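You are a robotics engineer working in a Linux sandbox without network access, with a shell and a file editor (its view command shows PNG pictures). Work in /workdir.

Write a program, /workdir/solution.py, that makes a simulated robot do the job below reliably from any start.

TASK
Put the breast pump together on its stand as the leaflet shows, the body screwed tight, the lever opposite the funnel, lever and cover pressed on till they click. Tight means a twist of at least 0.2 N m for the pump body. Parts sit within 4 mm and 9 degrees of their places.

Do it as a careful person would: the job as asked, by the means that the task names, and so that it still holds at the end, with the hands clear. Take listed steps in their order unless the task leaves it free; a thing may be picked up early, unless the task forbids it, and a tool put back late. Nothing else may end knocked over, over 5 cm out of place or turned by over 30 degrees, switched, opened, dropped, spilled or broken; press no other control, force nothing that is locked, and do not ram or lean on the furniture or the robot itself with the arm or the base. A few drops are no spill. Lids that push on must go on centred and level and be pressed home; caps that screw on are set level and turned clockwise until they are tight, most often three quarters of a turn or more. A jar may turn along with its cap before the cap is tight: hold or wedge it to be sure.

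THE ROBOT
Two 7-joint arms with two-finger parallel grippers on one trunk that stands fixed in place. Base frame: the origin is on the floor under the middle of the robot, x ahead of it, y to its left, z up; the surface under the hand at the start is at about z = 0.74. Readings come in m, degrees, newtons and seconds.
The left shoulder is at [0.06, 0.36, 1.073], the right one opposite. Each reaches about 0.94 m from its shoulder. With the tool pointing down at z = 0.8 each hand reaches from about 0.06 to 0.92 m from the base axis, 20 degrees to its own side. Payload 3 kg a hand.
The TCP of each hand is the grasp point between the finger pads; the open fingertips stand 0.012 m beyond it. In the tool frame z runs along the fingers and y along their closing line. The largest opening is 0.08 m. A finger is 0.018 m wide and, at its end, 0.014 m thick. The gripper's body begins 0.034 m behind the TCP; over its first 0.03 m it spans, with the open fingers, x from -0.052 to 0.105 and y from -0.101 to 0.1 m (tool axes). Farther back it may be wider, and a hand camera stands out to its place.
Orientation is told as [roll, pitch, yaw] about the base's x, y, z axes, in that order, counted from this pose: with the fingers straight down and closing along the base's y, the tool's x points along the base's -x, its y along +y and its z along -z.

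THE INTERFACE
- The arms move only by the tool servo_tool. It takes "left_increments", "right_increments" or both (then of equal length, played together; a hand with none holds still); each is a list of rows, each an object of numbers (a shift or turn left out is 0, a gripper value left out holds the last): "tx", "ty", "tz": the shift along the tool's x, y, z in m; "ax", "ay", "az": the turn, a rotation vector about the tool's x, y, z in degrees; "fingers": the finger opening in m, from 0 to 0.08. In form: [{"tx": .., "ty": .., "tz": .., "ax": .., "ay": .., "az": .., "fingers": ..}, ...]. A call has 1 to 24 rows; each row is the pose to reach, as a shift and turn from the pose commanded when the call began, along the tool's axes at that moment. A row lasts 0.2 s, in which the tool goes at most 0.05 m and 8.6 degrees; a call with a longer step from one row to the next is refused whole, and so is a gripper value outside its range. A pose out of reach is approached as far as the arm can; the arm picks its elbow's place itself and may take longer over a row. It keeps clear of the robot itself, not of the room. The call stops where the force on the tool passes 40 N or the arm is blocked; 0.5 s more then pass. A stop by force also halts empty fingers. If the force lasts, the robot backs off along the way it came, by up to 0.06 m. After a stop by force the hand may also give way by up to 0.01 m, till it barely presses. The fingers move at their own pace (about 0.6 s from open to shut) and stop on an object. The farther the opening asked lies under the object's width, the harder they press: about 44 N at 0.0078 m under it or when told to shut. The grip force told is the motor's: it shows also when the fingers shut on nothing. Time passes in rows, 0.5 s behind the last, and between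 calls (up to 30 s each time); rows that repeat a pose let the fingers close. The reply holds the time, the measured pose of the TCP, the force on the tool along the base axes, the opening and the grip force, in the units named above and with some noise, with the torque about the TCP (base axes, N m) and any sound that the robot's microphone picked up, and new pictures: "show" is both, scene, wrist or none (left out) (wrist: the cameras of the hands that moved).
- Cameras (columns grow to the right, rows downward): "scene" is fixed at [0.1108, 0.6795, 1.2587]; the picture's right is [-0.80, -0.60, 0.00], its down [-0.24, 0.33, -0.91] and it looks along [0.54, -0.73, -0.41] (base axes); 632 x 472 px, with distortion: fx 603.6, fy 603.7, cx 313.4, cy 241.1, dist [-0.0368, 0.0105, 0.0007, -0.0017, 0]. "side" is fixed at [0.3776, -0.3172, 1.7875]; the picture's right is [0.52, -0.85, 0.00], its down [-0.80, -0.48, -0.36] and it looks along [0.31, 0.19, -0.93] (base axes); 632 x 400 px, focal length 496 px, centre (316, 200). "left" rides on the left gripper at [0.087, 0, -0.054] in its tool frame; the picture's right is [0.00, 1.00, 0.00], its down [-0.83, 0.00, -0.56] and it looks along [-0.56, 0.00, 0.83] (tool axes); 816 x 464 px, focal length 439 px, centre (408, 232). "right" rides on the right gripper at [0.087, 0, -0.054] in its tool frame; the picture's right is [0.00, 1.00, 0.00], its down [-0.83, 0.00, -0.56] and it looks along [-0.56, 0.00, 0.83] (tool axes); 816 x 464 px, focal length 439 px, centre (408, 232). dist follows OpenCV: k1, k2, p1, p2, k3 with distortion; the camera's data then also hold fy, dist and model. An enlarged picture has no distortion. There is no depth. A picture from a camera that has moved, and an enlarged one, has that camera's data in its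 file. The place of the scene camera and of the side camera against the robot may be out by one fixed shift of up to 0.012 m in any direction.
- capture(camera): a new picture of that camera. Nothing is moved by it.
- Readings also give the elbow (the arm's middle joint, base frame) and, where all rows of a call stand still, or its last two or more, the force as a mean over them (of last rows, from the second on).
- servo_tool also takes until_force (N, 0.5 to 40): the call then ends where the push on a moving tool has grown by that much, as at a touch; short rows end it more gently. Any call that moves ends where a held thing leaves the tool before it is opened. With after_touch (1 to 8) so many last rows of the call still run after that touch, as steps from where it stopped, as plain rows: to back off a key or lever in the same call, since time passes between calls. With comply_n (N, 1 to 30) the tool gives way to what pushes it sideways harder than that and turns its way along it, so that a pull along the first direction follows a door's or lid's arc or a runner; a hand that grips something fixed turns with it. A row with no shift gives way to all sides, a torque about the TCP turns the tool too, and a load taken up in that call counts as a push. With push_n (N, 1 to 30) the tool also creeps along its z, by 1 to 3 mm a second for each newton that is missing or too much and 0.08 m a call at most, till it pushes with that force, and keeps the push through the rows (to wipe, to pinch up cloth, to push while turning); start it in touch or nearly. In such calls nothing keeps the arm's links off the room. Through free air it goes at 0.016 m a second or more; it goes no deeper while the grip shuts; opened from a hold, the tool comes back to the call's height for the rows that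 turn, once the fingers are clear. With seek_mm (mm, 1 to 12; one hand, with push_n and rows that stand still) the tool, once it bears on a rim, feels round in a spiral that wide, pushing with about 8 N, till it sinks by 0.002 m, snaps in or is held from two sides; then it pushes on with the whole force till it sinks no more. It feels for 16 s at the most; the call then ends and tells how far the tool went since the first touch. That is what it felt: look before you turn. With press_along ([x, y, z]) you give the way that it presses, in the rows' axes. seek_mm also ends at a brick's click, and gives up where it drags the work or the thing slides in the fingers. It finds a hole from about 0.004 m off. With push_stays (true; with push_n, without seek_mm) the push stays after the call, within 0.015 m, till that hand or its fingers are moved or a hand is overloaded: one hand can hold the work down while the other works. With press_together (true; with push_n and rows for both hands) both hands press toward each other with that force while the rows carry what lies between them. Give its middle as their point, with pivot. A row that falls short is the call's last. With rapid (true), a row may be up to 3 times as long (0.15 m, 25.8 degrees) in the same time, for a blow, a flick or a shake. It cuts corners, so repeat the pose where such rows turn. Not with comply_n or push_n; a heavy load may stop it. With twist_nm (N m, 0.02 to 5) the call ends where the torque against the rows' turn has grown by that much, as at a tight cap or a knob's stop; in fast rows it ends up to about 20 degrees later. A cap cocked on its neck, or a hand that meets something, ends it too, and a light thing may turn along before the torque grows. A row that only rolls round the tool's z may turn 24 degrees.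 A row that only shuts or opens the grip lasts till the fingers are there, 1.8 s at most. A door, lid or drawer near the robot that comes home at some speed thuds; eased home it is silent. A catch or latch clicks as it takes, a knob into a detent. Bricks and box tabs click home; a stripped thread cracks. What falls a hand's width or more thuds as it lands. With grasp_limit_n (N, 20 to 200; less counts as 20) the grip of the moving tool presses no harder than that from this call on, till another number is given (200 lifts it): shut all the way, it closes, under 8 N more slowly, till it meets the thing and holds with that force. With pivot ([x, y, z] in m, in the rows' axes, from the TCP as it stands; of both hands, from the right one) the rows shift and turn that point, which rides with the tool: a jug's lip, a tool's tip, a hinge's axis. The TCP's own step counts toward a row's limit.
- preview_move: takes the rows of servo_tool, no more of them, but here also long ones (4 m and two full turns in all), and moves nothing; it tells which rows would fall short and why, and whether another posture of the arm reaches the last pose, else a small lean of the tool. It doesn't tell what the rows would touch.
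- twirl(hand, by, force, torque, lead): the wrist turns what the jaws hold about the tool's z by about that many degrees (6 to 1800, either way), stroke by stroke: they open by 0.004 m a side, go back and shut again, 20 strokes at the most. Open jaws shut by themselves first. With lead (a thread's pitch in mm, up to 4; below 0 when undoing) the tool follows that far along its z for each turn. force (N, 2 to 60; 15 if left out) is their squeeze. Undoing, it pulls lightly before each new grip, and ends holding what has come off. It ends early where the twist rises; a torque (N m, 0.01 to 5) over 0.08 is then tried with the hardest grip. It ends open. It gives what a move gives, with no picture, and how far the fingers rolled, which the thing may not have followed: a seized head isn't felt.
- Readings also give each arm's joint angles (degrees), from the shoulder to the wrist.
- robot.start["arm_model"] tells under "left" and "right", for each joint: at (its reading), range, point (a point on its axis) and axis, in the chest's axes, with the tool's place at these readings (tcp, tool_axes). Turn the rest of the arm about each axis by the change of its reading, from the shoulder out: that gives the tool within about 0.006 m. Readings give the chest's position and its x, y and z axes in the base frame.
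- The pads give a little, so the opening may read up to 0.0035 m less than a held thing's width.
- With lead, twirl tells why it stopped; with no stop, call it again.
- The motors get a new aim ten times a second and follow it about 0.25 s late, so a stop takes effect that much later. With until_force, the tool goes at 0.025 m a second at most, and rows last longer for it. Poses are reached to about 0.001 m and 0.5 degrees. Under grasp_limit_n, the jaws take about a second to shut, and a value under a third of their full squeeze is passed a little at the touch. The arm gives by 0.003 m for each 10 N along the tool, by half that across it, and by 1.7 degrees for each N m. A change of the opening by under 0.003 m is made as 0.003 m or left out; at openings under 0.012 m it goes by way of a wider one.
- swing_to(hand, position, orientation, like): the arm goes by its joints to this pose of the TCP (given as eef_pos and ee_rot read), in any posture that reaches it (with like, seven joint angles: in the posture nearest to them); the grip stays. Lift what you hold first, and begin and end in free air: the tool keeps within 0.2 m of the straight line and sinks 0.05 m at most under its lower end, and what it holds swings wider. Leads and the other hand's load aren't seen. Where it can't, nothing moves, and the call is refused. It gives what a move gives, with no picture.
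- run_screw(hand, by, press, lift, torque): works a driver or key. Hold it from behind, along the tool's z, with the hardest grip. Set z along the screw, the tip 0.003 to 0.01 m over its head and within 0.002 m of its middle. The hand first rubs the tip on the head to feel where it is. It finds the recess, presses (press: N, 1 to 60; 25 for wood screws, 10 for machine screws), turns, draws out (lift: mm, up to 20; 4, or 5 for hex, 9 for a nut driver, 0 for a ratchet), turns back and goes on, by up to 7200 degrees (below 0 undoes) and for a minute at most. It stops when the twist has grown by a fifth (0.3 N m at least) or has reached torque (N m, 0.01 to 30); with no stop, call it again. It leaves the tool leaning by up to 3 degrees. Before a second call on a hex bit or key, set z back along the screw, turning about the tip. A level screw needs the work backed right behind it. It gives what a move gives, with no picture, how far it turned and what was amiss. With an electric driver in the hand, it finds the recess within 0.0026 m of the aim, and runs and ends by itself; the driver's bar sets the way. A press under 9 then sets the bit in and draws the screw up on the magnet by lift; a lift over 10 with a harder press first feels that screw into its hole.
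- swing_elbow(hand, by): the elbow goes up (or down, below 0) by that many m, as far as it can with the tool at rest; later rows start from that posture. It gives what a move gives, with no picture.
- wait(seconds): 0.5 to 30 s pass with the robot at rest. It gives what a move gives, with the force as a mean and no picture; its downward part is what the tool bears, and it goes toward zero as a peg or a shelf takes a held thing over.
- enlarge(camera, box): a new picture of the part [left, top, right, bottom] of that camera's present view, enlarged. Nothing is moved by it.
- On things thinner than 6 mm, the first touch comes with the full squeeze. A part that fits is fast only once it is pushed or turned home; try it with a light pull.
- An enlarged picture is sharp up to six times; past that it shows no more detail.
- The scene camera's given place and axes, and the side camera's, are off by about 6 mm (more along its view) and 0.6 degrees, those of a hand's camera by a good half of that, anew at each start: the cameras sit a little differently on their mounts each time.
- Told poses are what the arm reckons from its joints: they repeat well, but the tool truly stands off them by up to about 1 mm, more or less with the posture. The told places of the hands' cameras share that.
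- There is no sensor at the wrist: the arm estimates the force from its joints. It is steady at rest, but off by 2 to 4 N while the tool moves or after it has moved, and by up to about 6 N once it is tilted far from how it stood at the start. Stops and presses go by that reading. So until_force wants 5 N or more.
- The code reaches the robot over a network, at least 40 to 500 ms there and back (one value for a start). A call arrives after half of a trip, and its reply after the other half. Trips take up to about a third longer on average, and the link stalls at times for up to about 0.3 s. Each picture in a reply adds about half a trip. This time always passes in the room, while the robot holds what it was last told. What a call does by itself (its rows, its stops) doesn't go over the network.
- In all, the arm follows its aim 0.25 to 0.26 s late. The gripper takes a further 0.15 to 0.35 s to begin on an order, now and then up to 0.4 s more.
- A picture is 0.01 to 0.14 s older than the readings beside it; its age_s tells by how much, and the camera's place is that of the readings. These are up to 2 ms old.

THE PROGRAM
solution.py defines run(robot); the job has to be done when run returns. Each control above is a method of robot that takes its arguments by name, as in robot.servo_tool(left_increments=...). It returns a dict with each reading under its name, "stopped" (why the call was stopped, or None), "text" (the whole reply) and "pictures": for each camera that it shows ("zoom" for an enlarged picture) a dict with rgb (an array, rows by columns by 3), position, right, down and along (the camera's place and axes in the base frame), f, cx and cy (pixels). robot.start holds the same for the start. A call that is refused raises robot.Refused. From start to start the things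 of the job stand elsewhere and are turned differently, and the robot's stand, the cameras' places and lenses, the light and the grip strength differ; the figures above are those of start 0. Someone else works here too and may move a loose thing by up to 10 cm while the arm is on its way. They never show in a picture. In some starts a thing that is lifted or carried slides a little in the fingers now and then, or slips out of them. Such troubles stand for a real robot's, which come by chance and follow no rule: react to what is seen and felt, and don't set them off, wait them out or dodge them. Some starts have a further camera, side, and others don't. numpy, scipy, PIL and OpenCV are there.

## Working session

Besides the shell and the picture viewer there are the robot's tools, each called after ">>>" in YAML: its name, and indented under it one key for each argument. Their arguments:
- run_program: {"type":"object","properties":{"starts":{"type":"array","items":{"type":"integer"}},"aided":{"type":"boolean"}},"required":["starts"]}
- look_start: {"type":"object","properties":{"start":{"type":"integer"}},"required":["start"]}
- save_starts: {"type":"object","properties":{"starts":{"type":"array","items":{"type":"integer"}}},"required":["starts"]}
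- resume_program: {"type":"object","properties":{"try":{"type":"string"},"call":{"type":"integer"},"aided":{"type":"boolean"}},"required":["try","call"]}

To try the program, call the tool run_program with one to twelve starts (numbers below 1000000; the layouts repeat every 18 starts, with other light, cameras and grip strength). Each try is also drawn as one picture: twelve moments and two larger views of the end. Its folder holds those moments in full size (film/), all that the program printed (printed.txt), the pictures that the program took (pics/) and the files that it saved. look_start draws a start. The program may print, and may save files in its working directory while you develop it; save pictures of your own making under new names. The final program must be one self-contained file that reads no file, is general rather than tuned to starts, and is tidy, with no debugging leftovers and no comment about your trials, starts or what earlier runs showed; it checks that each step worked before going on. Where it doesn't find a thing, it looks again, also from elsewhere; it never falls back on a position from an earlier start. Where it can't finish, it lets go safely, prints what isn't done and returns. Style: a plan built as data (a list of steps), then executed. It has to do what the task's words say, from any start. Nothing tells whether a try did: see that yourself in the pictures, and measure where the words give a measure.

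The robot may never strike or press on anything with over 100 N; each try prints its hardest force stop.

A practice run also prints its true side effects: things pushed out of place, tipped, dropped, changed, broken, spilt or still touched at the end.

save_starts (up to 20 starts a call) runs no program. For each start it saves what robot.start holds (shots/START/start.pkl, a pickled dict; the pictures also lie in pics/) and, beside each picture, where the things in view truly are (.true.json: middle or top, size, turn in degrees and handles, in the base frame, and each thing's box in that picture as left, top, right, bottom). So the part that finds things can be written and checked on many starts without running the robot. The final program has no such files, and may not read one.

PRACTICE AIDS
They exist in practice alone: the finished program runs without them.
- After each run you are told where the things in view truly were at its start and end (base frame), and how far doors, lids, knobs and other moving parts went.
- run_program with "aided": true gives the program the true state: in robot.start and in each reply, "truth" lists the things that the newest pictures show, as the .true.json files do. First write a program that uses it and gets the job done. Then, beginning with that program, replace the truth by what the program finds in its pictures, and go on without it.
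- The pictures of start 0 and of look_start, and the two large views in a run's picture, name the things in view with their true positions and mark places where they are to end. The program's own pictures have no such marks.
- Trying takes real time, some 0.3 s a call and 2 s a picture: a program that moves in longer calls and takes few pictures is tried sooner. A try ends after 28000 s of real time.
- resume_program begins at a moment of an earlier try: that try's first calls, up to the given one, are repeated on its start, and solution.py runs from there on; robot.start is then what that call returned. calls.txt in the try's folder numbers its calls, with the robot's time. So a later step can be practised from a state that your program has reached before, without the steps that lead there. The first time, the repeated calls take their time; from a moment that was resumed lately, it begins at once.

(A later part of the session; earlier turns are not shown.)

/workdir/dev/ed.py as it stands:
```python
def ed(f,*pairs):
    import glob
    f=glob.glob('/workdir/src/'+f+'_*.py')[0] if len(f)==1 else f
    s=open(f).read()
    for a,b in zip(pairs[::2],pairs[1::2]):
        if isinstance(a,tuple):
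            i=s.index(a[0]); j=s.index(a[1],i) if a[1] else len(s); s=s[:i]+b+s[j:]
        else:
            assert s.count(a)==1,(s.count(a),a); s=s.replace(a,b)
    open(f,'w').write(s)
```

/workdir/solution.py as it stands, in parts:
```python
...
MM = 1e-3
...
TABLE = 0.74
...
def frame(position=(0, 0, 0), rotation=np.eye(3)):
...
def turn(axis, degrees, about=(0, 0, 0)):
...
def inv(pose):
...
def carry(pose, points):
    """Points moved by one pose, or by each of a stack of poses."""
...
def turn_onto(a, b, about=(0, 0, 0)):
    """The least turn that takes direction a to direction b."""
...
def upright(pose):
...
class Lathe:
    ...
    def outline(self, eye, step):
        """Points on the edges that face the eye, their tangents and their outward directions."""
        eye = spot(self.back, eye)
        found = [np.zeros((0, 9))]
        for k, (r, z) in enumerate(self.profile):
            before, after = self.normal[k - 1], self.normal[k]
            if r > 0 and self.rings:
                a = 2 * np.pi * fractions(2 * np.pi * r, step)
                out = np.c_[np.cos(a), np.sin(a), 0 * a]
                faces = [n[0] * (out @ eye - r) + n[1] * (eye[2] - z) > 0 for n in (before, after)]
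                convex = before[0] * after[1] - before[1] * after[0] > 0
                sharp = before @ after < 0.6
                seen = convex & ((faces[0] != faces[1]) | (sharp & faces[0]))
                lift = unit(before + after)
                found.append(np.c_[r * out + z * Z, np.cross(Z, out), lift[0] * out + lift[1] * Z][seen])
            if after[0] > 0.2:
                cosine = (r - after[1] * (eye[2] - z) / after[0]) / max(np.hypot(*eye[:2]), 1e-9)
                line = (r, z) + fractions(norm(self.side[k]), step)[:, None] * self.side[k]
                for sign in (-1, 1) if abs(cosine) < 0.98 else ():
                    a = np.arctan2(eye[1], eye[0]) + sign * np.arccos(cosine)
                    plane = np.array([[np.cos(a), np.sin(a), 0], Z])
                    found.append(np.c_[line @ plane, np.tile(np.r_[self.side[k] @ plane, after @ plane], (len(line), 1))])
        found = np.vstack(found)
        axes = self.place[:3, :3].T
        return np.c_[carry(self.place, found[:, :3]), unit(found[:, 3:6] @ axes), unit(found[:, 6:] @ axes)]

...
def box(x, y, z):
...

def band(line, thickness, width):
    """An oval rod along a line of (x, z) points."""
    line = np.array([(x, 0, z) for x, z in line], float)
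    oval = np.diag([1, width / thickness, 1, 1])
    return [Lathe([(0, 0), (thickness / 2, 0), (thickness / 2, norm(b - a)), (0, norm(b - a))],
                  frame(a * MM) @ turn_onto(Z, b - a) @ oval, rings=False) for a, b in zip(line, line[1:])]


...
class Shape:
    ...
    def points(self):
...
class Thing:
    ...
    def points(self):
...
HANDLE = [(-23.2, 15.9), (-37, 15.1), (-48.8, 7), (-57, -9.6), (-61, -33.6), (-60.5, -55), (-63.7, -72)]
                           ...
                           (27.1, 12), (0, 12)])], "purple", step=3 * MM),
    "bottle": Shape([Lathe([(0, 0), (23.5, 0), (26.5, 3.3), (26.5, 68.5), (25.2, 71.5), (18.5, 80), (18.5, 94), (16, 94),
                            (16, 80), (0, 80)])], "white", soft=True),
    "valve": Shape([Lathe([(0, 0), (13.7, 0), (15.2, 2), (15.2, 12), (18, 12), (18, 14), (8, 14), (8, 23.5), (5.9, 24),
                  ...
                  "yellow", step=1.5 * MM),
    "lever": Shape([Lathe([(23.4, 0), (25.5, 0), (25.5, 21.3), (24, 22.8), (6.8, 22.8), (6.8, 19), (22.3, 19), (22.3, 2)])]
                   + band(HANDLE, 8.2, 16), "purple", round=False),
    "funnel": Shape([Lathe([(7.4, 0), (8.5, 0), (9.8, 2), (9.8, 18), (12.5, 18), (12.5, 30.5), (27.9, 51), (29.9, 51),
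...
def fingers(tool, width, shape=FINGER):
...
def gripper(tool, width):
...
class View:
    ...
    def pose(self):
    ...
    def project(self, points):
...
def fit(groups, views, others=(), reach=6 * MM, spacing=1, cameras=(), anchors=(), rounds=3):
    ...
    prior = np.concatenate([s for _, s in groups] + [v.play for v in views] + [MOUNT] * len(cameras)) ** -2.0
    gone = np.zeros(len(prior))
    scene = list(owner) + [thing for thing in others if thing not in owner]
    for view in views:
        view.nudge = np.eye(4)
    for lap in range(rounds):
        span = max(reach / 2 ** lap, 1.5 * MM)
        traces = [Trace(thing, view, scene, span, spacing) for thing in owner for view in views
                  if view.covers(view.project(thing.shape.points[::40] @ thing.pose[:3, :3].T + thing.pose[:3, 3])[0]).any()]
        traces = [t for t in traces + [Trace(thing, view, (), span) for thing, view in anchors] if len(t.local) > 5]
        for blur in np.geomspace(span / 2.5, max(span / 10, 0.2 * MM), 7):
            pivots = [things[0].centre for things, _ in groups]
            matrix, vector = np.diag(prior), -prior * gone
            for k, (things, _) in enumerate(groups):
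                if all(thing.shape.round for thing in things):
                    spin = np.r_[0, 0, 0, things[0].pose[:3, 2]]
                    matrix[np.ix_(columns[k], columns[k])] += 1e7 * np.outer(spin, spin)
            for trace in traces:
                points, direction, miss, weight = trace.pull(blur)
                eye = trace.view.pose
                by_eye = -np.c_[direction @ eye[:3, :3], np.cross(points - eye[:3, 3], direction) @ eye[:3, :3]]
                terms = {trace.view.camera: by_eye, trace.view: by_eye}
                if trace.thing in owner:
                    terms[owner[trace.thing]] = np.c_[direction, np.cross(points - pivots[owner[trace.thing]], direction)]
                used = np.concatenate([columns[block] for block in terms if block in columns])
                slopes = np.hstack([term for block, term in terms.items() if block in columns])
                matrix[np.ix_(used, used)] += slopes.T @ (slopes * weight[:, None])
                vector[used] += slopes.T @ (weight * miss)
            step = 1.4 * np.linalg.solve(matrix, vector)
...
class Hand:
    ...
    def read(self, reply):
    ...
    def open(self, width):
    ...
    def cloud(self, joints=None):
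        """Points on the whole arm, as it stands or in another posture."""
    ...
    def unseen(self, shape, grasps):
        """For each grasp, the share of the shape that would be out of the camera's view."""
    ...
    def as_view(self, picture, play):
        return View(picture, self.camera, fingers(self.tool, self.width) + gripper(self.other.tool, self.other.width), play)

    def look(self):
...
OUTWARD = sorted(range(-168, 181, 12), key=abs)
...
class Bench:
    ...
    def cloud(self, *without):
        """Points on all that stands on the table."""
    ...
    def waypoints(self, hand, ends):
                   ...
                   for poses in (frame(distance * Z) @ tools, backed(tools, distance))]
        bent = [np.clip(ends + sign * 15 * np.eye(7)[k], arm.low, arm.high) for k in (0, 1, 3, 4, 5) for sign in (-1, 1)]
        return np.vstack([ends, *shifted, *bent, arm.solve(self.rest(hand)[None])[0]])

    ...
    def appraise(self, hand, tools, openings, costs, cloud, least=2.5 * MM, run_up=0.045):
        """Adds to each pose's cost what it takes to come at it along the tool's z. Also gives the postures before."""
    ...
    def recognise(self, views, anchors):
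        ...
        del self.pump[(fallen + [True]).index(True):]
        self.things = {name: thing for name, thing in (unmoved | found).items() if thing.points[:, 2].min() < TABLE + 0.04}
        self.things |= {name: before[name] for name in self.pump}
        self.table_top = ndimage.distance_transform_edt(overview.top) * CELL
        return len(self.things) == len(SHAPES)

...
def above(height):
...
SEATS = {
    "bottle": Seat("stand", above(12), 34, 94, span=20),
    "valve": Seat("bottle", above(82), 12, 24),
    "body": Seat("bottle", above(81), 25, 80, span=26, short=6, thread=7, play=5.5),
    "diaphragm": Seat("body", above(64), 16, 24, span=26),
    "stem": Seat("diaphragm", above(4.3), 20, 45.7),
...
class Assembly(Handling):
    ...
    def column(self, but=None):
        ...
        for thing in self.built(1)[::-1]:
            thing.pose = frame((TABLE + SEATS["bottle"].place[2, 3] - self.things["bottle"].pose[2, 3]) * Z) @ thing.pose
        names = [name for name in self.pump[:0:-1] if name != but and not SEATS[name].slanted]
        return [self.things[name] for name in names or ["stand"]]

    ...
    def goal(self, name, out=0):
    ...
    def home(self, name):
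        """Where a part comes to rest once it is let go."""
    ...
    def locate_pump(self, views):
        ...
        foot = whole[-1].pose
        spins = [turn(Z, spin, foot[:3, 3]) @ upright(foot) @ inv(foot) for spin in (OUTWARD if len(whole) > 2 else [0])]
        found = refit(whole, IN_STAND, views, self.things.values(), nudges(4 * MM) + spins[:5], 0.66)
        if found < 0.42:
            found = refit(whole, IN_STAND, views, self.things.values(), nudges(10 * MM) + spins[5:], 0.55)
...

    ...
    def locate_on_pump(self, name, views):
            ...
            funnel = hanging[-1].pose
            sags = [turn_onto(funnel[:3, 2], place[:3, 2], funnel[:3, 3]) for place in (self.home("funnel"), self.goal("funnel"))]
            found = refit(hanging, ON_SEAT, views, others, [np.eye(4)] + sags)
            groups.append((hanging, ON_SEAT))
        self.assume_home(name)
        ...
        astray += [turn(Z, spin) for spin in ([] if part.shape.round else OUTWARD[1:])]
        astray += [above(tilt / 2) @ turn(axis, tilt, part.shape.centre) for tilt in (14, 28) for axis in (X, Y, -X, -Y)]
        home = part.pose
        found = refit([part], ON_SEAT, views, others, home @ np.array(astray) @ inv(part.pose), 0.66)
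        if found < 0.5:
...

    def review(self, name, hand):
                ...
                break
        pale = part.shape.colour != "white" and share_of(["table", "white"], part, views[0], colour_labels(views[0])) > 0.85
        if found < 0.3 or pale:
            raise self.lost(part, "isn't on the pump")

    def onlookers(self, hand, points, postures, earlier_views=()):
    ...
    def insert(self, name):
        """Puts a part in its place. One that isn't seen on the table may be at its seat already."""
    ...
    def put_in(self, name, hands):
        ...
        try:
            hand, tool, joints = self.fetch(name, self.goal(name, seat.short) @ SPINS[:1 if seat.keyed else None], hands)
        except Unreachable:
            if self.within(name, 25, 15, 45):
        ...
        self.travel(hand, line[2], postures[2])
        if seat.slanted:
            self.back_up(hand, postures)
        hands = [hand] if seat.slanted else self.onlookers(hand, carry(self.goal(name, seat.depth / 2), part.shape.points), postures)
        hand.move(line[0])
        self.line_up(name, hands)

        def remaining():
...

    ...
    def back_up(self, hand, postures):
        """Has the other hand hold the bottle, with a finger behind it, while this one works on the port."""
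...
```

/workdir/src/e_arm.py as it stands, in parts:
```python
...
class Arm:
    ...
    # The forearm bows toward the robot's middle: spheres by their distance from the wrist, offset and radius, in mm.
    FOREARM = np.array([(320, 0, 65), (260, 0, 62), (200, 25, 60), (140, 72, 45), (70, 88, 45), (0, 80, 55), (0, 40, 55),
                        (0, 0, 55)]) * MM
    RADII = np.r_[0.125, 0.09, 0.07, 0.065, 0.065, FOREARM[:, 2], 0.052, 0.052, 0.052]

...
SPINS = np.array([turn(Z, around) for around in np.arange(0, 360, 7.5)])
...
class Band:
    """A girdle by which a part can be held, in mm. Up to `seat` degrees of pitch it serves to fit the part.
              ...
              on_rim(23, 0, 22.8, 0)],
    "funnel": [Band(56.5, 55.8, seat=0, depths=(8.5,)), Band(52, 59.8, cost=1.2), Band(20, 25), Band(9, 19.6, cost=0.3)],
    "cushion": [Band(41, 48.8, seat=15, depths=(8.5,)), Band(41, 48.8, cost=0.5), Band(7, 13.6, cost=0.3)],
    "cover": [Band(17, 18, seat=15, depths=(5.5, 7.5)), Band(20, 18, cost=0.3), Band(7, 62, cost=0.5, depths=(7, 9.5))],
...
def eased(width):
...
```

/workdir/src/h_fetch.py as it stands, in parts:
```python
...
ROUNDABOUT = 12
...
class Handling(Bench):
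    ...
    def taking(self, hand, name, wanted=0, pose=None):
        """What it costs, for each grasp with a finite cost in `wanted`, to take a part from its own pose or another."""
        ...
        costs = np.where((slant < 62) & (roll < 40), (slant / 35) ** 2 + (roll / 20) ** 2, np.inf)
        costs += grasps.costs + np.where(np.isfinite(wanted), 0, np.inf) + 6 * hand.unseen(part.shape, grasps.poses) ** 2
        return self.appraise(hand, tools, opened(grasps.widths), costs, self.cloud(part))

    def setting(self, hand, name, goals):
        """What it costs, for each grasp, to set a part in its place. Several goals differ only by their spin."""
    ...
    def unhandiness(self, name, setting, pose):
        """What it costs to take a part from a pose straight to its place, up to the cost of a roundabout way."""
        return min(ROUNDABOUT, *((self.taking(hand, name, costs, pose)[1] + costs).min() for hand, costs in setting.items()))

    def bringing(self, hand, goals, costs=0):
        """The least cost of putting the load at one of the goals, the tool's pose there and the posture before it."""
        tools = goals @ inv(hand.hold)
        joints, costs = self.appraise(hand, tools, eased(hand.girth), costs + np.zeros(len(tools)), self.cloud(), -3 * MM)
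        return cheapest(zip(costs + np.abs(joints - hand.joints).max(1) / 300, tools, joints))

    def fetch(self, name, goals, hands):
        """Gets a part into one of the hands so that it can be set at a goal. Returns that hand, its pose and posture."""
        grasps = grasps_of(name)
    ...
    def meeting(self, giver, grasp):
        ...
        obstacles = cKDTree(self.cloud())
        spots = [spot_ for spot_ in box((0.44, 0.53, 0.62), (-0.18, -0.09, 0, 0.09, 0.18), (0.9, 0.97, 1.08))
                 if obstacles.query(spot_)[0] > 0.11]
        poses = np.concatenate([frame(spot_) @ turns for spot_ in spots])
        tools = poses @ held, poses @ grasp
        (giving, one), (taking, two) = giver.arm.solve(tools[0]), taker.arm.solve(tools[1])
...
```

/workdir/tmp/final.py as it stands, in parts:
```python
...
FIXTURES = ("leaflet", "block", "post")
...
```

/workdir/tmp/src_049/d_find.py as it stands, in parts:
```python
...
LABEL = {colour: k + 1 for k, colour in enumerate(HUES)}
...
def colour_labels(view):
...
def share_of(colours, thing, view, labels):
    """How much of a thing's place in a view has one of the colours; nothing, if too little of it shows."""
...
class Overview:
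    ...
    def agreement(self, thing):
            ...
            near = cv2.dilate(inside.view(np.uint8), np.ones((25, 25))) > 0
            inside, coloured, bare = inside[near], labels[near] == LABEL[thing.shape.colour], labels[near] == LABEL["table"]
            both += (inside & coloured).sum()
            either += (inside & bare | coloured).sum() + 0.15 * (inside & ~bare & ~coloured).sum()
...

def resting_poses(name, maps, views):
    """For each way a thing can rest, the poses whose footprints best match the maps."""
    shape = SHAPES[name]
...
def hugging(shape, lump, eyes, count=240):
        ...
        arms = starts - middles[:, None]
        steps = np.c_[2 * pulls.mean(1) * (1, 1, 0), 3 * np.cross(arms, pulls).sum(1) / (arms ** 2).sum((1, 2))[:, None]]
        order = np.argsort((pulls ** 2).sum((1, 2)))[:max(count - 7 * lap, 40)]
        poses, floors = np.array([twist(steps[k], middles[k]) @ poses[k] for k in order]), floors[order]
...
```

```bash
cd /workdir && cat > tmp/e.py <<'E'
import sys; sys.path.insert(0,'dev')
from ed import ed
ed('a','''                    found.append(np.c_[line @ plane, np.tile(np.r_[self.side[k] @ plane, after @ plane], (len(line), 1))])
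''','''                    directions = np.r_[self.side[k] @ plane, after @ plane]
                    found.append(np.c_[line @ plane, np.tile(directions, (len(line), 1))])
''')
ed('b','''(18.5, 80), (18.5, 94), (16, 94),
                            (16, 80), (0, 80)])]''','''(18.5, 80), (18.5, 94),
                            (16, 94), (16, 80), (0, 80)])]''',
'''(6.8, 19), (22.3, 19), (22.3, 2)])]
                   + band(HANDLE''','''(6.8, 19), (22.3, 19),
                           (22.3, 2)])] + rod(HANDLE''')
ed('a','def band(line','def rod(line')
s=open('src/e_arm.py').read(); open('src/e_arm.py','w').write(s.replace('band_','band'))
ed('c','''view.project(thing.shape.points[::40] @ thing.pose[:3, :3].T + thing.pose[:3, 3])[0]''','''view.project(carry(thing.pose, thing.shape.points[::40]))[0]''',
'''                    terms[owner[trace.thing]] = np.c_[direction, np.cross(points - pivots[owner[trace.thing]], direction)]
''','''                    k = owner[trace.thing]
                    terms[k] = np.c_[direction, np.cross(points - pivots[k], direction)]
''')
ed('d','''            inside, coloured, bare = inside[near], labels[near] == LABEL[thing.shape.colour], labels[near] == LABEL["table"]
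''','''            inside, seen = inside[near], labels[near]
            coloured, bare = seen == LABEL[thing.shape.colour], seen == LABEL["table"]
''','''        steps = np.c_[2 * pulls.mean(1) * (1, 1, 0), 3 * np.cross(arms, pulls).sum(1) / (arms ** 2).sum((1, 2))[:, None]]
''','''        spins = np.cross(arms, pulls).sum(1) / (arms ** 2).sum((1, 2))[:, None]
        steps = np.c_[2 * pulls.mean(1) * (1, 1, 0), 3 * spins]
''','def resting_poses(name, maps, views):','def resting_poses(name, maps, _views):')
s=open('src/d_find.py').read(); open('src/d_find.py','w').write(s.replace('print_','footprint'))
ed('e','''(70, 88, 45), (0, 80, 55), (0, 40, 55),
                        (0, 0, 55)])''','''(70, 88, 45), (0, 80, 55),
                        (0, 40, 55), (0, 0, 55)])''',
'''Band(20, 25), Band(9, 19.6, cost=0.3)],''','''Band(20, 25),
               Band(9, 19.6, cost=0.3)],''')
ed('f','''        return View(picture, self.camera, fingers(self.tool, self.width) + gripper(self.other.tool, self.other.width), play)
''','''        blockers = fingers(self.tool, self.width) + gripper(self.other.tool, self.other.width)
        return View(picture, self.camera, blockers, play)
''')
ed('g','''        bent = [np.clip(ends + sign * 15 * np.eye(7)[k], arm.low, arm.high) for k in (0, 1, 3, 4, 5) for sign in (-1, 1)]
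''','''        bent = [np.clip(ends + bend * np.eye(7)[k], arm.low, arm.high) for k in (0, 1, 3, 4, 5) for bend in (-15, 15)]
''','''        self.things = {name: thing for name, thing in (unmoved | found).items() if thing.points[:, 2].min() < TABLE + 0.04}
''','''        self.things = {name: thing for name, thing in (unmoved | found).items()
                       if thing.points[:, 2].min() < TABLE + 0.04}
''')
ed('h','''        costs += grasps.costs + np.where(np.isfinite(wanted), 0, np.inf) + 6 * hand.unseen(part.shape, grasps.poses) ** 2
''','''        costs += grasps.costs + 6 * hand.unseen(part.shape, grasps.poses) ** 2
        costs += np.where(np.isfinite(wanted), 0, np.inf)
''','''        return min(ROUNDABOUT, *((self.taking(hand, name, costs, pose)[1] + costs).min() for hand, costs in setting.items()))
''','''        direct = [(self.taking(hand, name, costs, pose)[1] + costs).min() for hand, costs in setting.items()]
        return min(ROUNDABOUT, *direct)
''','''        tools = goals @ inv(hand.hold)
        joints, costs = self.appraise(hand, tools, eased(hand.girth), costs + np.zeros(len(tools)), self.cloud(), -3 * MM)
''','''        tools, costs = goals @ inv(hand.hold), costs + np.zeros(len(goals))
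        joints, costs = self.appraise(hand, tools, eased(hand.girth), costs, self.cloud(), -3 * MM)
''','''"""Gets a part into one of the hands so that it can be set at a goal. Returns that hand, its pose and posture."""''',
'''"""Gets a part into a hand that can then set it at a goal. Returns that hand, its pose and posture."""''',
'''        spots = [spot_ for spot_ in box((0.44, 0.53, 0.62), (-0.18, -0.09, 0, 0.09, 0.18), (0.9, 0.97, 1.08))
                 if obstacles.query(spot_)[0] > 0.11]
        poses = np.concatenate([frame(spot_) @ turns for spot_ in spots])
''','''        places = [place for place in box((0.44, 0.53, 0.62), (-0.18, -0.09, 0, 0.09, 0.18), (0.9, 0.97, 1.08))
                  if obstacles.query(place)[0] > 0.11]
        poses = np.concatenate([frame(place) @ turns for place in places])
''')
s=open('src/h_fetch.py').read(); open('src/h_fetch.py','w').write(s.replace('spot_','place'))
ed('i','''            thing.pose = frame((TABLE + SEATS["bottle"].place[2, 3] - self.things["bottle"].pose[2, 3]) * Z) @ thing.pose
''','''            rise = TABLE + SEATS["bottle"].place[2, 3] - self.things["bottle"].pose[2, 3]
            thing.pose = frame(rise * Z) @ thing.pose
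''','''        spins = [turn(Z, spin, foot[:3, 3]) @ upright(foot) @ inv(foot) for spin in (OUTWARD if len(whole) > 2 else [0])]
''','''        spins = [turn(Z, spin, foot[:3, 3]) @ upright(foot) @ inv(foot)
                 for spin in (OUTWARD if len(whole) > 2 else [0])]
''','''            sags = [turn_onto(funnel[:3, 2], place[:3, 2], funnel[:3, 3]) for place in (self.home("funnel"), self.goal("funnel"))]
''','''            sags = [turn_onto(funnel[:3, 2], place[:3, 2], funnel[:3, 3])
                    for place in (self.home("funnel"), self.goal("funnel"))]
''','''        astray += [above(tilt / 2) @ turn(axis, tilt, part.shape.centre) for tilt in (14, 28) for axis in (X, Y, -X, -Y)]
''','''        astray += [above(tilt / 2) @ turn(axis, tilt, part.shape.centre)
                   for tilt in (14, 28) for axis in (X, Y, -X, -Y)]
''','''        pale = part.shape.colour != "white" and share_of(["table", "white"], part, views[0], colour_labels(views[0])) > 0.85
        if found < 0.3 or pale:
''','''        pale = share_of(["table", "white"], part, views[0], colour_labels(views[0])) > 0.85
        if found < 0.3 or (pale and part.shape.colour != "white"):
''','''            hand, tool, joints = self.fetch(name, self.goal(name, seat.short) @ SPINS[:1 if seat.keyed else None], hands)
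''','''            spins = SPINS[:1] if seat.keyed else SPINS
            hand, tool, joints = self.fetch(name, self.goal(name, seat.short) @ spins, hands)
''','''        if seat.slanted:
            self.back_up(hand, postures)
        hands = [hand] if seat.slanted else self.onlookers(hand, carry(self.goal(name, seat.depth / 2), part.shape.points), postures)
''','''        if seat.slanted:
            self.back_up(hand, postures)
            hands = [hand]
        else:
            hands = self.onlookers(hand, carry(self.goal(name, seat.depth / 2), part.shape.points), postures)
''')
E
python3 tmp/e.py; python3 dev/build.py final && awk 'length>120{print NR": "length": "$0}' solution.py; grep -n "place" src/h_fetch.py | cut -c1-160; python3 dev/dry.py '[3]'; python3 dev/build.py
```

```text
2168 lines
2067: 122:         cloud = self.cloud(*(thing for part, thing in self.things.items() if part not in (*FIXTURES, "cushion", "cover")))
30:        """What it costs, for each grasp, to set a part in its place. Several goals differ only by their spin."""
36:        """What it costs to take a part from a pose straight to its place, up to the cost of a roundabout way."""
53:                raise Setback(f"the {name}'s place can't be reached")
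65:        """Picks a part up: to set it in its place, else to pass it on, else to lay it somewhere handier."""
138:        places = [place for place in box((0.44, 0.53, 0.62), (-0.18, -0.09, 0, 0.09, 0.18), (0.9, 0.97, 1.08))
139:                  if obstacles.query(place)[0] > 0.11]
140:        poses = np.concatenate([frame(place) @ turns for place in places])
153:        """Passes the load to the other hand, if that can then set it in its place. Tells whether it did."""
174:        """A place on the table that both arms reach well, with room round it."""
196:        shape, place, goals, costs = hand.load.shape, self.free_spot(hand.load), [], []
201:            cost = 12 + ROUNDABOUT if rest is hanging else 3 * (rest[2, 2] < 0.999) + unhandiness(place @ spin @ rest)
202:            goals, costs = goals + list(place @ spin @ rest @ rolls), costs + [cost] * len(rolls)
206:        log("aside", cost, place[:3, 3])
3 ok [0.57 -0.13] sta:l0 bot:r0 val:r0 bod:l5 m screw:l0@240 face:l5@170 dia:l2 ste:r2 lev:r10 m fun:l1 cus:l2 cov:l2 62s
2278 lines
```

```bash
cd /workdir && cat > tmp/e.py <<'E'
import sys; sys.path.insert(0,'dev')
from ed import ed
ed('i','''        body, choices = self.things[name], []
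        cloud = self.cloud(*(thing for part, thing in self.things.items() if part not in (*FIXTURES, "cushion", "cover")))
''','''        body, choices, staying = self.things[name], [], (*FIXTURES, "cushion", "cover")
        cloud = self.cloud(*(thing for part, thing in self.things.items() if part not in staying))
''')
E
python3 tmp/e.py; python3 dev/build.py
```

```text
2278 lines
```

>>> run_program:
  starts: [136,137,138,139,140,141,142,143,144,145,149,153]

```text
start 136: the program ran to its end; ended at 1050 s after 711 calls; force stops 0; side effects: none; picture: runs/052_start136/film.png
truly, at the start (base frame, m): pump stand middle [0.601, 0.091, 0.763], turned -91.0 degrees; collecting bottle middle [0.5, -0.166, 0.787], turned -172.0 degrees; pump valve middle [0.516, -0.043, 0.752], turned 58.0 degrees; pump diaphragm middle [0.615, -0.066, 0.752], turned -117.0 degrees; pump stem middle [0.638, -0.225, 0.763], turned 29.0 degrees; pump funnel middle [0.751, 0.355, 0.769], turned 90.0 degrees; funnel cushion middle [0.762, 0.271, 0.762], turned -154.0 degrees; pump body middle [0.764, 0.087, 0.76], turned -154.0 degrees; pump lever middle [0.721, -0.213, 0.76], turned -167.0 degrees; funnel cover middle [0.417, 0.173, 0.752], turned 3.0 degrees; lever post middle [0.747, -0.284, 0.787], turned -61.0 degrees; funnel block middle [0.61, 0.275, 0.751], turned -90.0 degrees
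truly, at the end (base frame, m): pump stand middle [0.589, 0.069, 0.763], turned -91.0 degrees; collecting bottle middle [0.589, 0.07, 0.799], turned -168.0 degrees; pump valve middle [0.589, 0.07, 0.846], turned 57.0 degrees; pump diaphragm middle [0.589, 0.07, 0.909], turned -112.0 degrees; pump stem middle [0.589, 0.07, 0.924], turned 84.0 degrees; pump funnel middle [0.636, 0.11, 0.909], turned 111.0 degrees; funnel cushion middle [0.641, 0.114, 0.913], turned -179.0 degrees; pump body middle [0.602, 0.082, 0.873], turned -140.0 degrees; pump lever middle [0.572, 0.057, 0.878], turned -141.0 degrees; funnel cover middle [0.658, 0.128, 0.931], turned 67.0 degrees
Setback: the cushion has slipped out of the fingers
The pump is put together.

start 137: the program ran to its end; ended at 921 s after 570 calls; force stops 0; side effects: none; picture: runs/052_start137/film.png
truly, at the start (base frame, m): pump stand middle [0.738, 0.095, 0.763], turned 86.0 degrees; collecting bottle middle [0.733, -0.019, 0.787], turned 59.0 degrees; pump valve middle [0.571, 0.258, 0.752], turned -47.0 degrees; pump diaphragm middle [0.465, -0.04, 0.752], turned -20.0 degrees; pump stem middle [0.664, -0.253, 0.763], turned -74.0 degrees; pump funnel middle [0.751, 0.252, 0.769], turned -34.0 degrees; funnel cushion middle [0.565, -0.048, 0.762], turned 46.0 degrees; pump body middle [0.899, 0.395, 0.76], turned 115.0 degrees; pump lever middle [0.853, -0.254, 0.761], turned -42.0 degrees; funnel cover middle [0.707, 0.496, 0.752], turned 141.0 degrees; lever post middle [0.74, -0.22, 0.787], turned -90.0 degrees; funnel block middle [0.66, 0.325, 0.751], turned -90.0 degrees
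truly, at the end (base frame, m): pump stand middle [0.518, 0.108, 0.763], turned 55.0 degrees; collecting bottle middle [0.518, 0.107, 0.799], turned 67.0 degrees; pump valve middle [0.518, 0.108, 0.846], turned -53.0 degrees; pump diaphragm middle [0.518, 0.107, 0.909], turned 20.0 degrees; pump stem middle [0.517, 0.107, 0.924], turned -80.0 degrees; pump funnel middle [0.566, 0.147, 0.909], turned 11.0 degrees; funnel cushion middle [0.57, 0.151, 0.913], turned 123.0 degrees; pump body middle [0.532, 0.119, 0.873], turned -141.0 degrees; pump lever middle [0.502, 0.094, 0.878], turned -141.0 degrees; funnel cover middle [0.587, 0.165, 0.932], turned 127.0 degrees
The pump is put together.

start 138: the program ran to its end; ended at 1368 s after 777 calls; force stops 0; side effects: none; picture: runs/052_start138/film.png
truly, at the start (base frame, m): pump stand middle [0.681, 0.136, 0.763], turned 168.0 degrees; collecting bottle middle [0.686, -0.02, 0.787], turned -150.0 degrees; pump valve middle [0.697, 0.303, 0.752], turned -52.0 degrees; pump diaphragm middle [0.53, -0.052, 0.752], turned 70.0 degrees; pump stem middle [0.607, -0.216, 0.763], turned 88.0 degrees; pump funnel middle [0.442, 0.347, 0.769], turned -131.0 degrees; funnel cushion middle [0.769, 0.279, 0.762], turned 113.0 degrees; pump body middle [0.488, 0.041, 0.76], turned 9.0 degrees; pump lever middle [0.845, -0.143, 0.761], turned 178.0 degrees; funnel cover middle [0.621, 0.495, 0.752], turned 61.0 degrees; funnel block middle [0.61, 0.325, 0.751], turned -90.0 degrees; lever post middle [0.69, -0.22, 0.787], turned -90.0 degrees
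truly, at the end (base frame, m): pump stand middle [0.38, -0.129, 0.763], turned 130.0 degrees; collecting bottle middle [0.379, -0.129, 0.799], turned -10.0 degrees; pump valve middle [0.38, -0.129, 0.846], turned 47.0 degrees; pump diaphragm middle [0.38, -0.128, 0.909], turned 78.0 degrees; pump stem middle [0.38, -0.128, 0.924], turned 66.0 degrees; pump funnel middle [0.431, -0.093, 0.909], turned 32.0 degrees; funnel cushion middle [0.436, -0.09, 0.912], turned 105.0 degrees; pump body middle [0.394, -0.119, 0.873], turned -145.0 degrees; pump lever middle [0.363, -0.141, 0.878], turned -144.0 degrees; funnel cover middle [0.454, -0.078, 0.931], turned 36.0 degrees; funnel block middle [0.61, 0.325, 0.751], turned -90.0 degrees
Setback: the stand has slipped out of the fingers
Setback: the funnel has slipped out of the fingers
Setback: no clear way for the right arm
Setback: the funnel has slipped out of the fingers
The pump is put together.

start 139: the program ran to its end; ended at 924 s after 577 calls; force stops 0; side effects: none; picture: runs/052_start139/film.png
truly, at the start (base frame, m): pump stand middle [0.673, 0.064, 0.763], turned -180.0 degrees; collecting bottle middle [0.544, -0.076, 0.787], turned 177.0 degrees; pump valve middle [0.636, 0.248, 0.752], turned 60.0 degrees; pump diaphragm middle [0.585, 0.182, 0.752], turned -89.0 degrees; pump stem middle [0.525, 0.081, 0.763], turned 100.0 degrees; pump funnel middle [0.816, 0.578, 0.769], turned 112.0 degrees; funnel cushion middle [0.439, 0.194, 0.762], turned 49.0 degrees; pump body middle [0.748, 0.273, 0.76], turned -11.0 degrees; pump lever middle [0.713, -0.171, 0.76], turned 4.0 degrees; funnel cover middle [0.759, 0.474, 0.752], turned -120.0 degrees; lever post middle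 [0.69, -0.07, 0.787], turned -90.0 degrees; funnel block middle [0.61, 0.475, 0.751], turned -90.0 degrees; leaflet middle [0.93, 0.247, 0.873], turned -94.0 degrees
truly, at the end (base frame, m): pump stand middle [0.393, 0.002, 0.763], turned 157.0 degrees; collecting bottle middle [0.393, 0.002, 0.799], turned 4.0 degrees; pump valve middle [0.393, 0.001, 0.846], turned 164.0 degrees; pump diaphragm middle [0.394, 0.002, 0.909], turned -113.0 degrees; pump stem middle [0.394, 0.002, 0.924], turned 124.0 degrees; pump funnel middle [0.336, -0.023, 0.909], turned -49.0 degrees; funnel cushion middle [0.331, -0.025, 0.913], turned -49.0 degrees; pump body middle [0.377, -0.006, 0.873], turned 23.0 degrees; pump lever middle [0.412, 0.01, 0.878], turned 23.0 degrees; funnel cover middle [0.31, -0.034, 0.931], turned 113.0 degrees; funnel block middle [0.61, 0.475, 0.751], turned -90.0 degrees
The pump is put together.

start 140: the program ran to its end; ended at 988 s after 654 calls; force stops 0; side effects: none; picture: runs/052_start140/film.png
truly, at the start (base frame, m): pump stand middle [0.748, -0.083, 0.763], turned 104.0 degrees; collecting bottle middle [0.58, -0.013, 0.787], turned -83.0 degrees; pump valve middle [0.792, 0.046, 0.752], turned -7.0 degrees; pump diaphragm middle [0.453, 0.004, 0.752], turned 3.0 degrees; pump stem middle [0.452, -0.138, 0.763], turned -9.0 degrees; pump funnel middle [0.455, 0.38, 0.769], turned 1.0 degrees; funnel cushion middle [0.412, 0.132, 0.762], turned -56.0 degrees; pump body middle [0.617, 0.114, 0.76], turned 30.0 degrees; pump lever middle [0.881, -0.258, 0.761], turned 166.0 degrees; funnel cover middle [0.758, 0.294, 0.752], turned -48.0 degrees; lever post middle [0.69, -0.27, 0.787], turned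 -90.0 degrees; funnel block middle [0.61, 0.275, 0.751], turned -90.0 degrees; leaflet middle [0.95, 0.118, 0.873], turned -93.0 degrees
truly, at the end (base frame, m): pump stand middle [0.575, -0.153, 0.763], turned 126.0 degrees; collecting bottle middle [0.575, -0.154, 0.799], turned 147.0 degrees; pump valve middle [0.575, -0.154, 0.846], turned 169.0 degrees; pump diaphragm middle [0.575, -0.153, 0.909], turned -15.0 degrees; pump stem middle [0.576, -0.153, 0.924], turned -33.0 degrees; pump funnel middle [0.582, -0.092, 0.909], turned 5.0 degrees; funnel cushion middle [0.583, -0.086, 0.913], turned 22.0 degrees; pump body middle [0.577, -0.136, 0.873], turned -97.0 degrees; pump lever middle [0.573, -0.174, 0.878], turned -96.0 degrees; funnel cover middle [0.585, -0.065, 0.932], turned -20.0 degrees
Setback: the left hand didn't get hold of a part
Setback: the right arm was stopped: out of reach
The pump is put together.

start 141: the program ran to its end; ended at 1074 s after 719 calls; force stops 0; side effects: none; picture: runs/052_start141/film.png
truly, at the start (base frame, m): pump stand middle [0.687, -0.054, 0.763], turned -152.0 degrees; collecting bottle middle [0.5, -0.26, 0.787], turned 24.0 degrees; pump valve middle [0.506, -0.08, 0.752], turned 74.0 degrees; pump diaphragm middle [0.462, -0.014, 0.752], turned 25.0 degrees; pump stem middle [0.692, -0.179, 0.763], turned -75.0 degrees; pump funnel middle [0.488, 0.1, 0.769], turned 149.0 degrees; funnel cushion middle [0.71, 0.205, 0.762], turned -59.0 degrees; pump body middle [0.737, 0.095, 0.76], turned 101.0 degrees; pump lever middle [0.827, -0.339, 0.761], turned 137.0 degrees; funnel cover middle [0.773, 0.335, 0.752], turned -59.0 degrees; funnel block middle [0.61, 0.225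, 0.751], turned -90.0 degrees; lever post middle [0.69, -0.32, 0.787], turned -90.0 degrees; leaflet middle [0.947, 0.022, 0.873], turned -91.0 degrees
truly, at the end (base frame, m): pump stand middle [0.648, -0.04, 0.763], turned -145.0 degrees; collecting bottle middle [0.649, -0.039, 0.799], turned -160.0 degrees; pump valve middle [0.649, -0.039, 0.846], turned -93.0 degrees; pump diaphragm middle [0.649, -0.039, 0.909], turned -22.0 degrees; pump stem middle [0.649, -0.04, 0.924], turned -82.0 degrees; pump funnel middle [0.591, -0.063, 0.909], turned 111.0 degrees; funnel cushion middle [0.585, -0.065, 0.912], turned -159.0 degrees; pump body middle [0.632, -0.046, 0.873], turned 22.0 degrees; pump lever middle [0.668, -0.032, 0.878], turned 22.0 degrees; funnel cover middle [0.565, -0.073, 0.931], turned -163.0 degrees
Setback: the body has slipped out of the fingers
Setback: the lever has slipped out of the fingers
The pump is put together.

start 142: the program ran to its end; ended at 850 s after 574 calls; force stops 0; side effects: none; picture: runs/052_start142/film.png
truly, at the start (base frame, m): pump stand middle [0.761, -0.072, 0.763], turned 145.0 degrees; collecting bottle middle [0.614, -0.285, 0.787], turned 13.0 degrees; pump valve middle [0.623, 0.033, 0.752], turned -104.0 degrees; pump diaphragm middle [0.487, -0.072, 0.752], turned -18.0 degrees; pump stem middle [0.604, -0.128, 0.763], turned -83.0 degrees; pump funnel middle [0.528, 0.09, 0.769], turned 100.0 degrees; funnel cushion middle [0.562, 0.191, 0.762], turned 152.0 degrees; pump body middle [0.861, 0.343, 0.76], turned 162.0 degrees; pump lever middle [0.741, -0.374, 0.761], turned -7.0 degrees; funnel cover middle [0.799, 0.095, 0.752], turned -49.0 degrees; lever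 post middle [0.74, -0.27, 0.787], turned -90.0 degrees; funnel block middle [0.66, 0.275, 0.751], turned -90.0 degrees; leaflet middle [1.001, 0.053, 0.873], turned -91.0 degrees
truly, at the end (base frame, m): pump stand middle [0.4, 0.031, 0.763], turned 153.0 degrees; collecting bottle middle [0.401, 0.031, 0.799], turned 44.0 degrees; pump valve middle [0.402, 0.031, 0.846], turned -125.0 degrees; pump diaphragm middle [0.401, 0.032, 0.909], turned -26.0 degrees; pump stem middle [0.401, 0.032, 0.924], turned -42.0 degrees; pump funnel middle [0.436, 0.083, 0.909], turned 166.0 degrees; funnel cushion middle [0.44, 0.088, 0.912], turned -168.0 degrees; pump body middle [0.411, 0.046, 0.873], turned -124.0 degrees; pump lever middle [0.389, 0.014, 0.878], turned -125.0 degrees; funnel cover middle [0.452, 0.106, 0.931], turned -42.0 degrees
The pump is put together.

start 143: the program ran to its end; ended at 930 s after 565 calls; force stops 0; side effects: none; picture: runs/052_start143/film.png
truly, at the start (base frame, m): pump stand middle [0.629, 0.116, 0.763], turned 104.0 degrees; collecting bottle middle [0.64, -0.012, 0.787], turned 143.0 degrees; pump valve middle [0.506, 0.024, 0.752], turned 88.0 degrees; pump diaphragm middle [0.766, 0.0, 0.752], turned -116.0 degrees; pump stem middle [0.614, -0.104, 0.763], turned -114.0 degrees; pump funnel middle [0.513, 0.413, 0.769], turned -135.0 degrees; funnel cushion middle [0.626, 0.231, 0.762], turned 11.0 degrees; pump body middle [0.777, 0.271, 0.76], turned -41.0 degrees; pump lever middle [0.804, -0.127, 0.761], turned -95.0 degrees; funnel cover middle [0.783, 0.432, 0.752], turned -159.0 degrees; funnel block middle [0.61, 0.375, 0.751], turned -90.0 degrees; lever post middle [0.69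, -0.17, 0.787], turned -90.0 degrees; leaflet middle [0.945, 0.225, 0.873], turned -89.0 degrees
truly, at the end (base frame, m): pump stand middle [0.44, -0.131, 0.763], turned 52.0 degrees; collecting bottle middle [0.441, -0.131, 0.799], turned 146.0 degrees; pump valve middle [0.441, -0.131, 0.846], turned 100.0 degrees; pump diaphragm middle [0.44, -0.132, 0.909], turned -173.0 degrees; pump stem middle [0.44, -0.132, 0.924], turned -161.0 degrees; pump funnel middle [0.483, -0.085, 0.909], turned -156.0 degrees; funnel cushion middle [0.487, -0.081, 0.913], turned 23.0 degrees; pump body middle [0.453, -0.118, 0.873], turned -132.0 degrees; pump lever middle [0.427, -0.146, 0.878], turned -131.0 degrees; funnel cover middle [0.501, -0.065, 0.932], turned -167.0 degrees; funnel block middle [0.61, 0.375, 0.751], turned -90.0 degrees
The pump is put together.

start 144: the program ran to its end; ended at 1000 s after 671 calls; force stops 0; side effects: none; picture: runs/052_start144/film.png
truly, at the start (base frame, m): pump stand middle [0.569, -0.15, 0.763], turned 167.0 degrees; collecting bottle middle [0.724, 0.051, 0.787], turned 54.0 degrees; pump valve middle [0.85, -0.231, 0.752], turned 178.0 degrees; pump diaphragm middle [0.608, -0.032, 0.752], turned 180.0 degrees; pump stem middle [0.672, -0.267, 0.763], turned -177.0 degrees; pump funnel middle [0.781, 0.315, 0.769], turned -69.0 degrees; funnel cushion middle [0.728, 0.203, 0.762], turned 60.0 degrees; pump body middle [0.748, -0.177, 0.76], turned -119.0 degrees; pump lever middle [0.849, -0.37, 0.761], turned -96.0 degrees; funnel cover middle [0.508, 0.128, 0.752], turned -120.0 degrees; lever post middle [0.69, -0.37, 0.787], turned -90.0 degrees; funnel block middle [0.61, 0.175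, 0.751], turned -90.0 degrees
truly, at the end (base frame, m): pump stand middle [0.432, -0.039, 0.763], turned 136.0 degrees; collecting bottle middle [0.431, -0.039, 0.799], turned 11.0 degrees; pump valve middle [0.432, -0.04, 0.846], turned -101.0 degrees; pump diaphragm middle [0.43, -0.039, 0.909], turned 141.0 degrees; pump stem middle [0.43, -0.039, 0.924], turned -152.0 degrees; pump funnel middle [0.373, -0.062, 0.909], turned -159.0 degrees; funnel cushion middle [0.367, -0.064, 0.912], turned -23.0 degrees; pump body middle [0.414, -0.046, 0.873], turned 21.0 degrees; pump lever middle [0.451, -0.032, 0.878], turned 21.0 degrees; funnel cover middle [0.346, -0.072, 0.931], turned 143.0 degrees
Setback: the right hand didn't get hold of a part
Setback: the lever has slipped out of the fingers
The pump is put together.

start 145: the program ran to its end; ended at 1048 s after 671 calls; force stops 0; side effects: none; picture: runs/052_start145/film.png
truly, at the start (base frame, m): pump stand middle [0.657, 0.158, 0.763], turned -88.0 degrees; collecting bottle middle [0.507, 0.123, 0.787], turned -21.0 degrees; pump valve middle [0.807, 0.15, 0.752], turned 40.0 degrees; pump diaphragm middle [0.655, 0.035, 0.752], turned -60.0 degrees; pump stem middle [0.555, 0.003, 0.763], turned 177.0 degrees; pump funnel middle [0.529, 0.221, 0.769], turned -48.0 degrees; funnel cushion middle [0.419, 0.23, 0.762], turned 173.0 degrees; pump body middle [0.782, -0.024, 0.76], turned -94.0 degrees; pump lever middle [0.711, -0.214, 0.764], turned 139.0 degrees; funnel cover middle [0.75, 0.462, 0.752], turned 76.0 degrees; lever post middle [0.646, -0.173, 0.787], turned -52.0 degrees; funnel block middle [0.61, 0.375, 0.751], turned -90.0 degrees
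truly, at the end (base frame, m): pump stand middle [0.399, -0.048, 0.763], turned -149.0 degrees; collecting bottle middle [0.399, -0.047, 0.799], turned -171.0 degrees; pump valve middle [0.398, -0.047, 0.846], turned -167.0 degrees; pump diaphragm middle [0.399, -0.047, 0.909], turned -55.0 degrees; pump stem middle [0.399, -0.047, 0.924], turned -142.0 degrees; pump funnel middle [0.412, 0.014, 0.909], turned 10.0 degrees; funnel cushion middle [0.413, 0.02, 0.913], turned 159.0 degrees; pump body middle [0.403, -0.03, 0.873], turned -102.0 degrees; pump lever middle [0.394, -0.067, 0.878], turned -103.0 degrees; funnel cover middle [0.417, 0.041, 0.931], turned 91.0 degrees; funnel block middle [0.61, 0.375, 0.751], turned -90.0 degrees
Setback: the lever has slipped out of the fingers
Setback: the lever has slipped out of the fingers
The pump is put together.

start 149: the program ran to its end; ended at 1047 s after 606 calls; force stops 0; side effects: none; picture: runs/052_start149/film.png
truly, at the start (base frame, m): pump stand middle [0.651, 0.118, 0.763], turned -178.0 degrees; collecting bottle middle [0.637, -0.084, 0.787], turned 168.0 degrees; pump valve middle [0.547, -0.072, 0.752], turned 38.0 degrees; pump diaphragm middle [0.768, 0.046, 0.752], turned 73.0 degrees; pump stem middle [0.516, -0.207, 0.763], turned 116.0 degrees; pump funnel middle [0.488, 0.334, 0.769], turned 124.0 degrees; funnel cushion middle [0.768, 0.123, 0.762], turned -79.0 degrees; pump body middle [0.522, 0.122, 0.76], turned 119.0 degrees; pump lever middle [0.809, -0.235, 0.761], turned -42.0 degrees; funnel cover middle [0.667, 0.482, 0.752], turned 62.0 degrees; lever post middle [0.69, -0.22, 0.787], turned -90.0 degrees; funnel block middle [0.61, 0.325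, 0.751], turned -90.0 degrees
truly, at the end (base frame, m): pump stand middle [0.387, -0.019, 0.763], turned 136.0 degrees; collecting bottle middle [0.386, -0.019, 0.799], turned -75.0 degrees; pump valve middle [0.386, -0.019, 0.846], turned 140.0 degrees; pump diaphragm middle [0.387, -0.019, 0.909], turned 99.0 degrees; pump stem middle [0.387, -0.019, 0.924], turned 126.0 degrees; pump funnel middle [0.448, -0.012, 0.909], turned 98.0 degrees; funnel cushion middle [0.454, -0.012, 0.913], turned -115.0 degrees; pump body middle [0.404, -0.017, 0.873], turned -174.0 degrees; pump lever middle [0.366, -0.021, 0.878], turned -174.0 degrees; funnel cover middle [0.476, -0.009, 0.931], turned 17.0 degrees; funnel block middle [0.61, 0.325, 0.751], turned -90.0 degrees
The pump is put together.

start 153: the program ran to its end; ended at 1065 s after 601 calls; force stops 0; side effects: none; picture: runs/052_start153/film.png
truly, at the start (base frame, m): pump stand middle [0.732, -0.067, 0.763], turned 179.0 degrees; collecting bottle middle [0.884, -0.283, 0.787], turned -29.0 degrees; pump valve middle [0.668, 0.1, 0.752], turned 164.0 degrees; pump diaphragm middle [0.585, 0.185, 0.752], turned -40.0 degrees; pump stem middle [0.608, 0.024, 0.763], turned -20.0 degrees; pump funnel middle [0.791, 0.318, 0.769], turned 30.0 degrees; funnel cushion middle [0.478, 0.167, 0.762], turned 96.0 degrees; pump body middle [0.938, 0.34, 0.76], turned 163.0 degrees; pump lever middle [0.588, -0.198, 0.761], turned 110.0 degrees; funnel cover middle [0.745, 0.159, 0.752], turned 175.0 degrees; funnel block middle [0.66, 0.325, 0.751], turned -90.0 degrees; lever post middle [0.74, -0.22, 0.787], turned -90.0 degrees
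truly, at the end (base frame, m): pump stand middle [0.451, -0.021, 0.763], turned -152.0 degrees; collecting bottle middle [0.452, -0.02, 0.799], turned -5.0 degrees; pump valve middle [0.452, -0.02, 0.846], turned 71.0 degrees; pump diaphragm middle [0.451, -0.021, 0.909], turned -86.0 degrees; pump stem middle [0.451, -0.021, 0.924], turned -4.0 degrees; pump funnel middle [0.392, -0.041, 0.909], turned -71.0 degrees; funnel cushion middle [0.387, -0.043, 0.912], turned -13.0 degrees; pump body middle [0.434, -0.026, 0.873], turned 19.0 degrees; pump lever middle [0.471, -0.013, 0.878], turned 20.0 degrees; funnel cover middle [0.366, -0.05, 0.931], turned 106.0 degrees
The pump is put together.
```

```bash
cd /workdir && grep -B4 -A6 "out of reach$" runs/052_start140/log.txt | cut -c1-220; grep -B6 -A6 "no clear way" runs/052_start138/log.txt | cut -c1-220; sed -n '474,486p' runs/050_start122/calls.txt | cut -c1-200
```

```text
#532 808s grip 54.6 55.8 [0.05 0.08 -0.08] 44.1
#535 811s in hand 0.67 [-1.27 0.19 -0.11] [-0.23 1.45 0.01] v535.jpg
#537 816s brace right -15 0 4.78 [67.2]
#540 825s TEXT servo_tool right hand out of reach, approached as far as the arm can: row 16 (row 16: joint 7 at its end (1 is at the shoulder); short by 0.005 m and 3.0 degrees)
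#540 825s SETBACK the right arm was stopped: out of reach
#546 830s STEP insert funnel 1
#548 832s brace right -15 0 4.78 [67.2]
#553 840s grip 51.5 53 [-0.35 -0.81 0.1] 26.1
#555 841s in hand 0.506 [-0.16 -0.54 -0.44] [0.12 -0.12 -0] v555.jpg
#555 841s measure (0.668) pump [-1.36 -0.53 0.64] [-0.1 0.3 2.8] 0.4 hold [-0.3 0.48 0.44] v555.jpg
#555 841s line up [2.8 3.1 -11.5] [-1.7 1.5 -0]
#585 1041s hand over 2.11 [-0.26 0.97 -0]
#585 1041s meeting 8.61 [0.61 -0.11 0.88] [7.2 29.9 7 107.9 52.8 61.7 77.2] [19.8 37.5 9.7 93.1 53.7 55.8 54.1]
#592 1054s in hand 0.674 [-0.07 -0.42 0.45] [-0.06 0.03 0] v592.jpg
#595 1061s grip 54.6 55.8 [-0.02 0.25 -0.05] 28.6
#600 1065s in hand 0.682 [0.34 -0.97 -0.71] [-0.69 -0.25 -0] v600.jpg
#604 1074s brace right -60.7 0 3.33 [80.2]
#604 1074s SETBACK no clear way for the right arm
#610 1087s aside 0.291 [0.55 0 0.74]
#614 1093s TEXT servo_tool stopped in row 1 (left hand): the held thing left the tool; the commanded pose is now the measured one
#615 1094s SETBACK the funnel has slipped out of the fingers
#657 1154s find ((leaflet (0.658 0.874) True))
#657 1154s find ((block (0.794 0.97) True) (post (0.472 0.966) True) (stand (0.488 0.903) True))
#657 1154s find ((funnel (0.492 0.897) True) (cushion (0.676 0.969) True) (cover (0.618 0.939) True))
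474 810.2 s servo_tool
475 814.4 s servo_tool
476 815.4 s servo_tool
477 816.4 s servo_tool
478 817.4 s servo_tool
479 818.4 s servo_tool
480 819.5 s servo_tool
481 820.7 s servo_tool
482 822.1 s servo_tool
483 823.1 s servo_tool
484 824.9 s servo_tool
485 826.0 s servo_tool
486 827.4 s servo_tool
```

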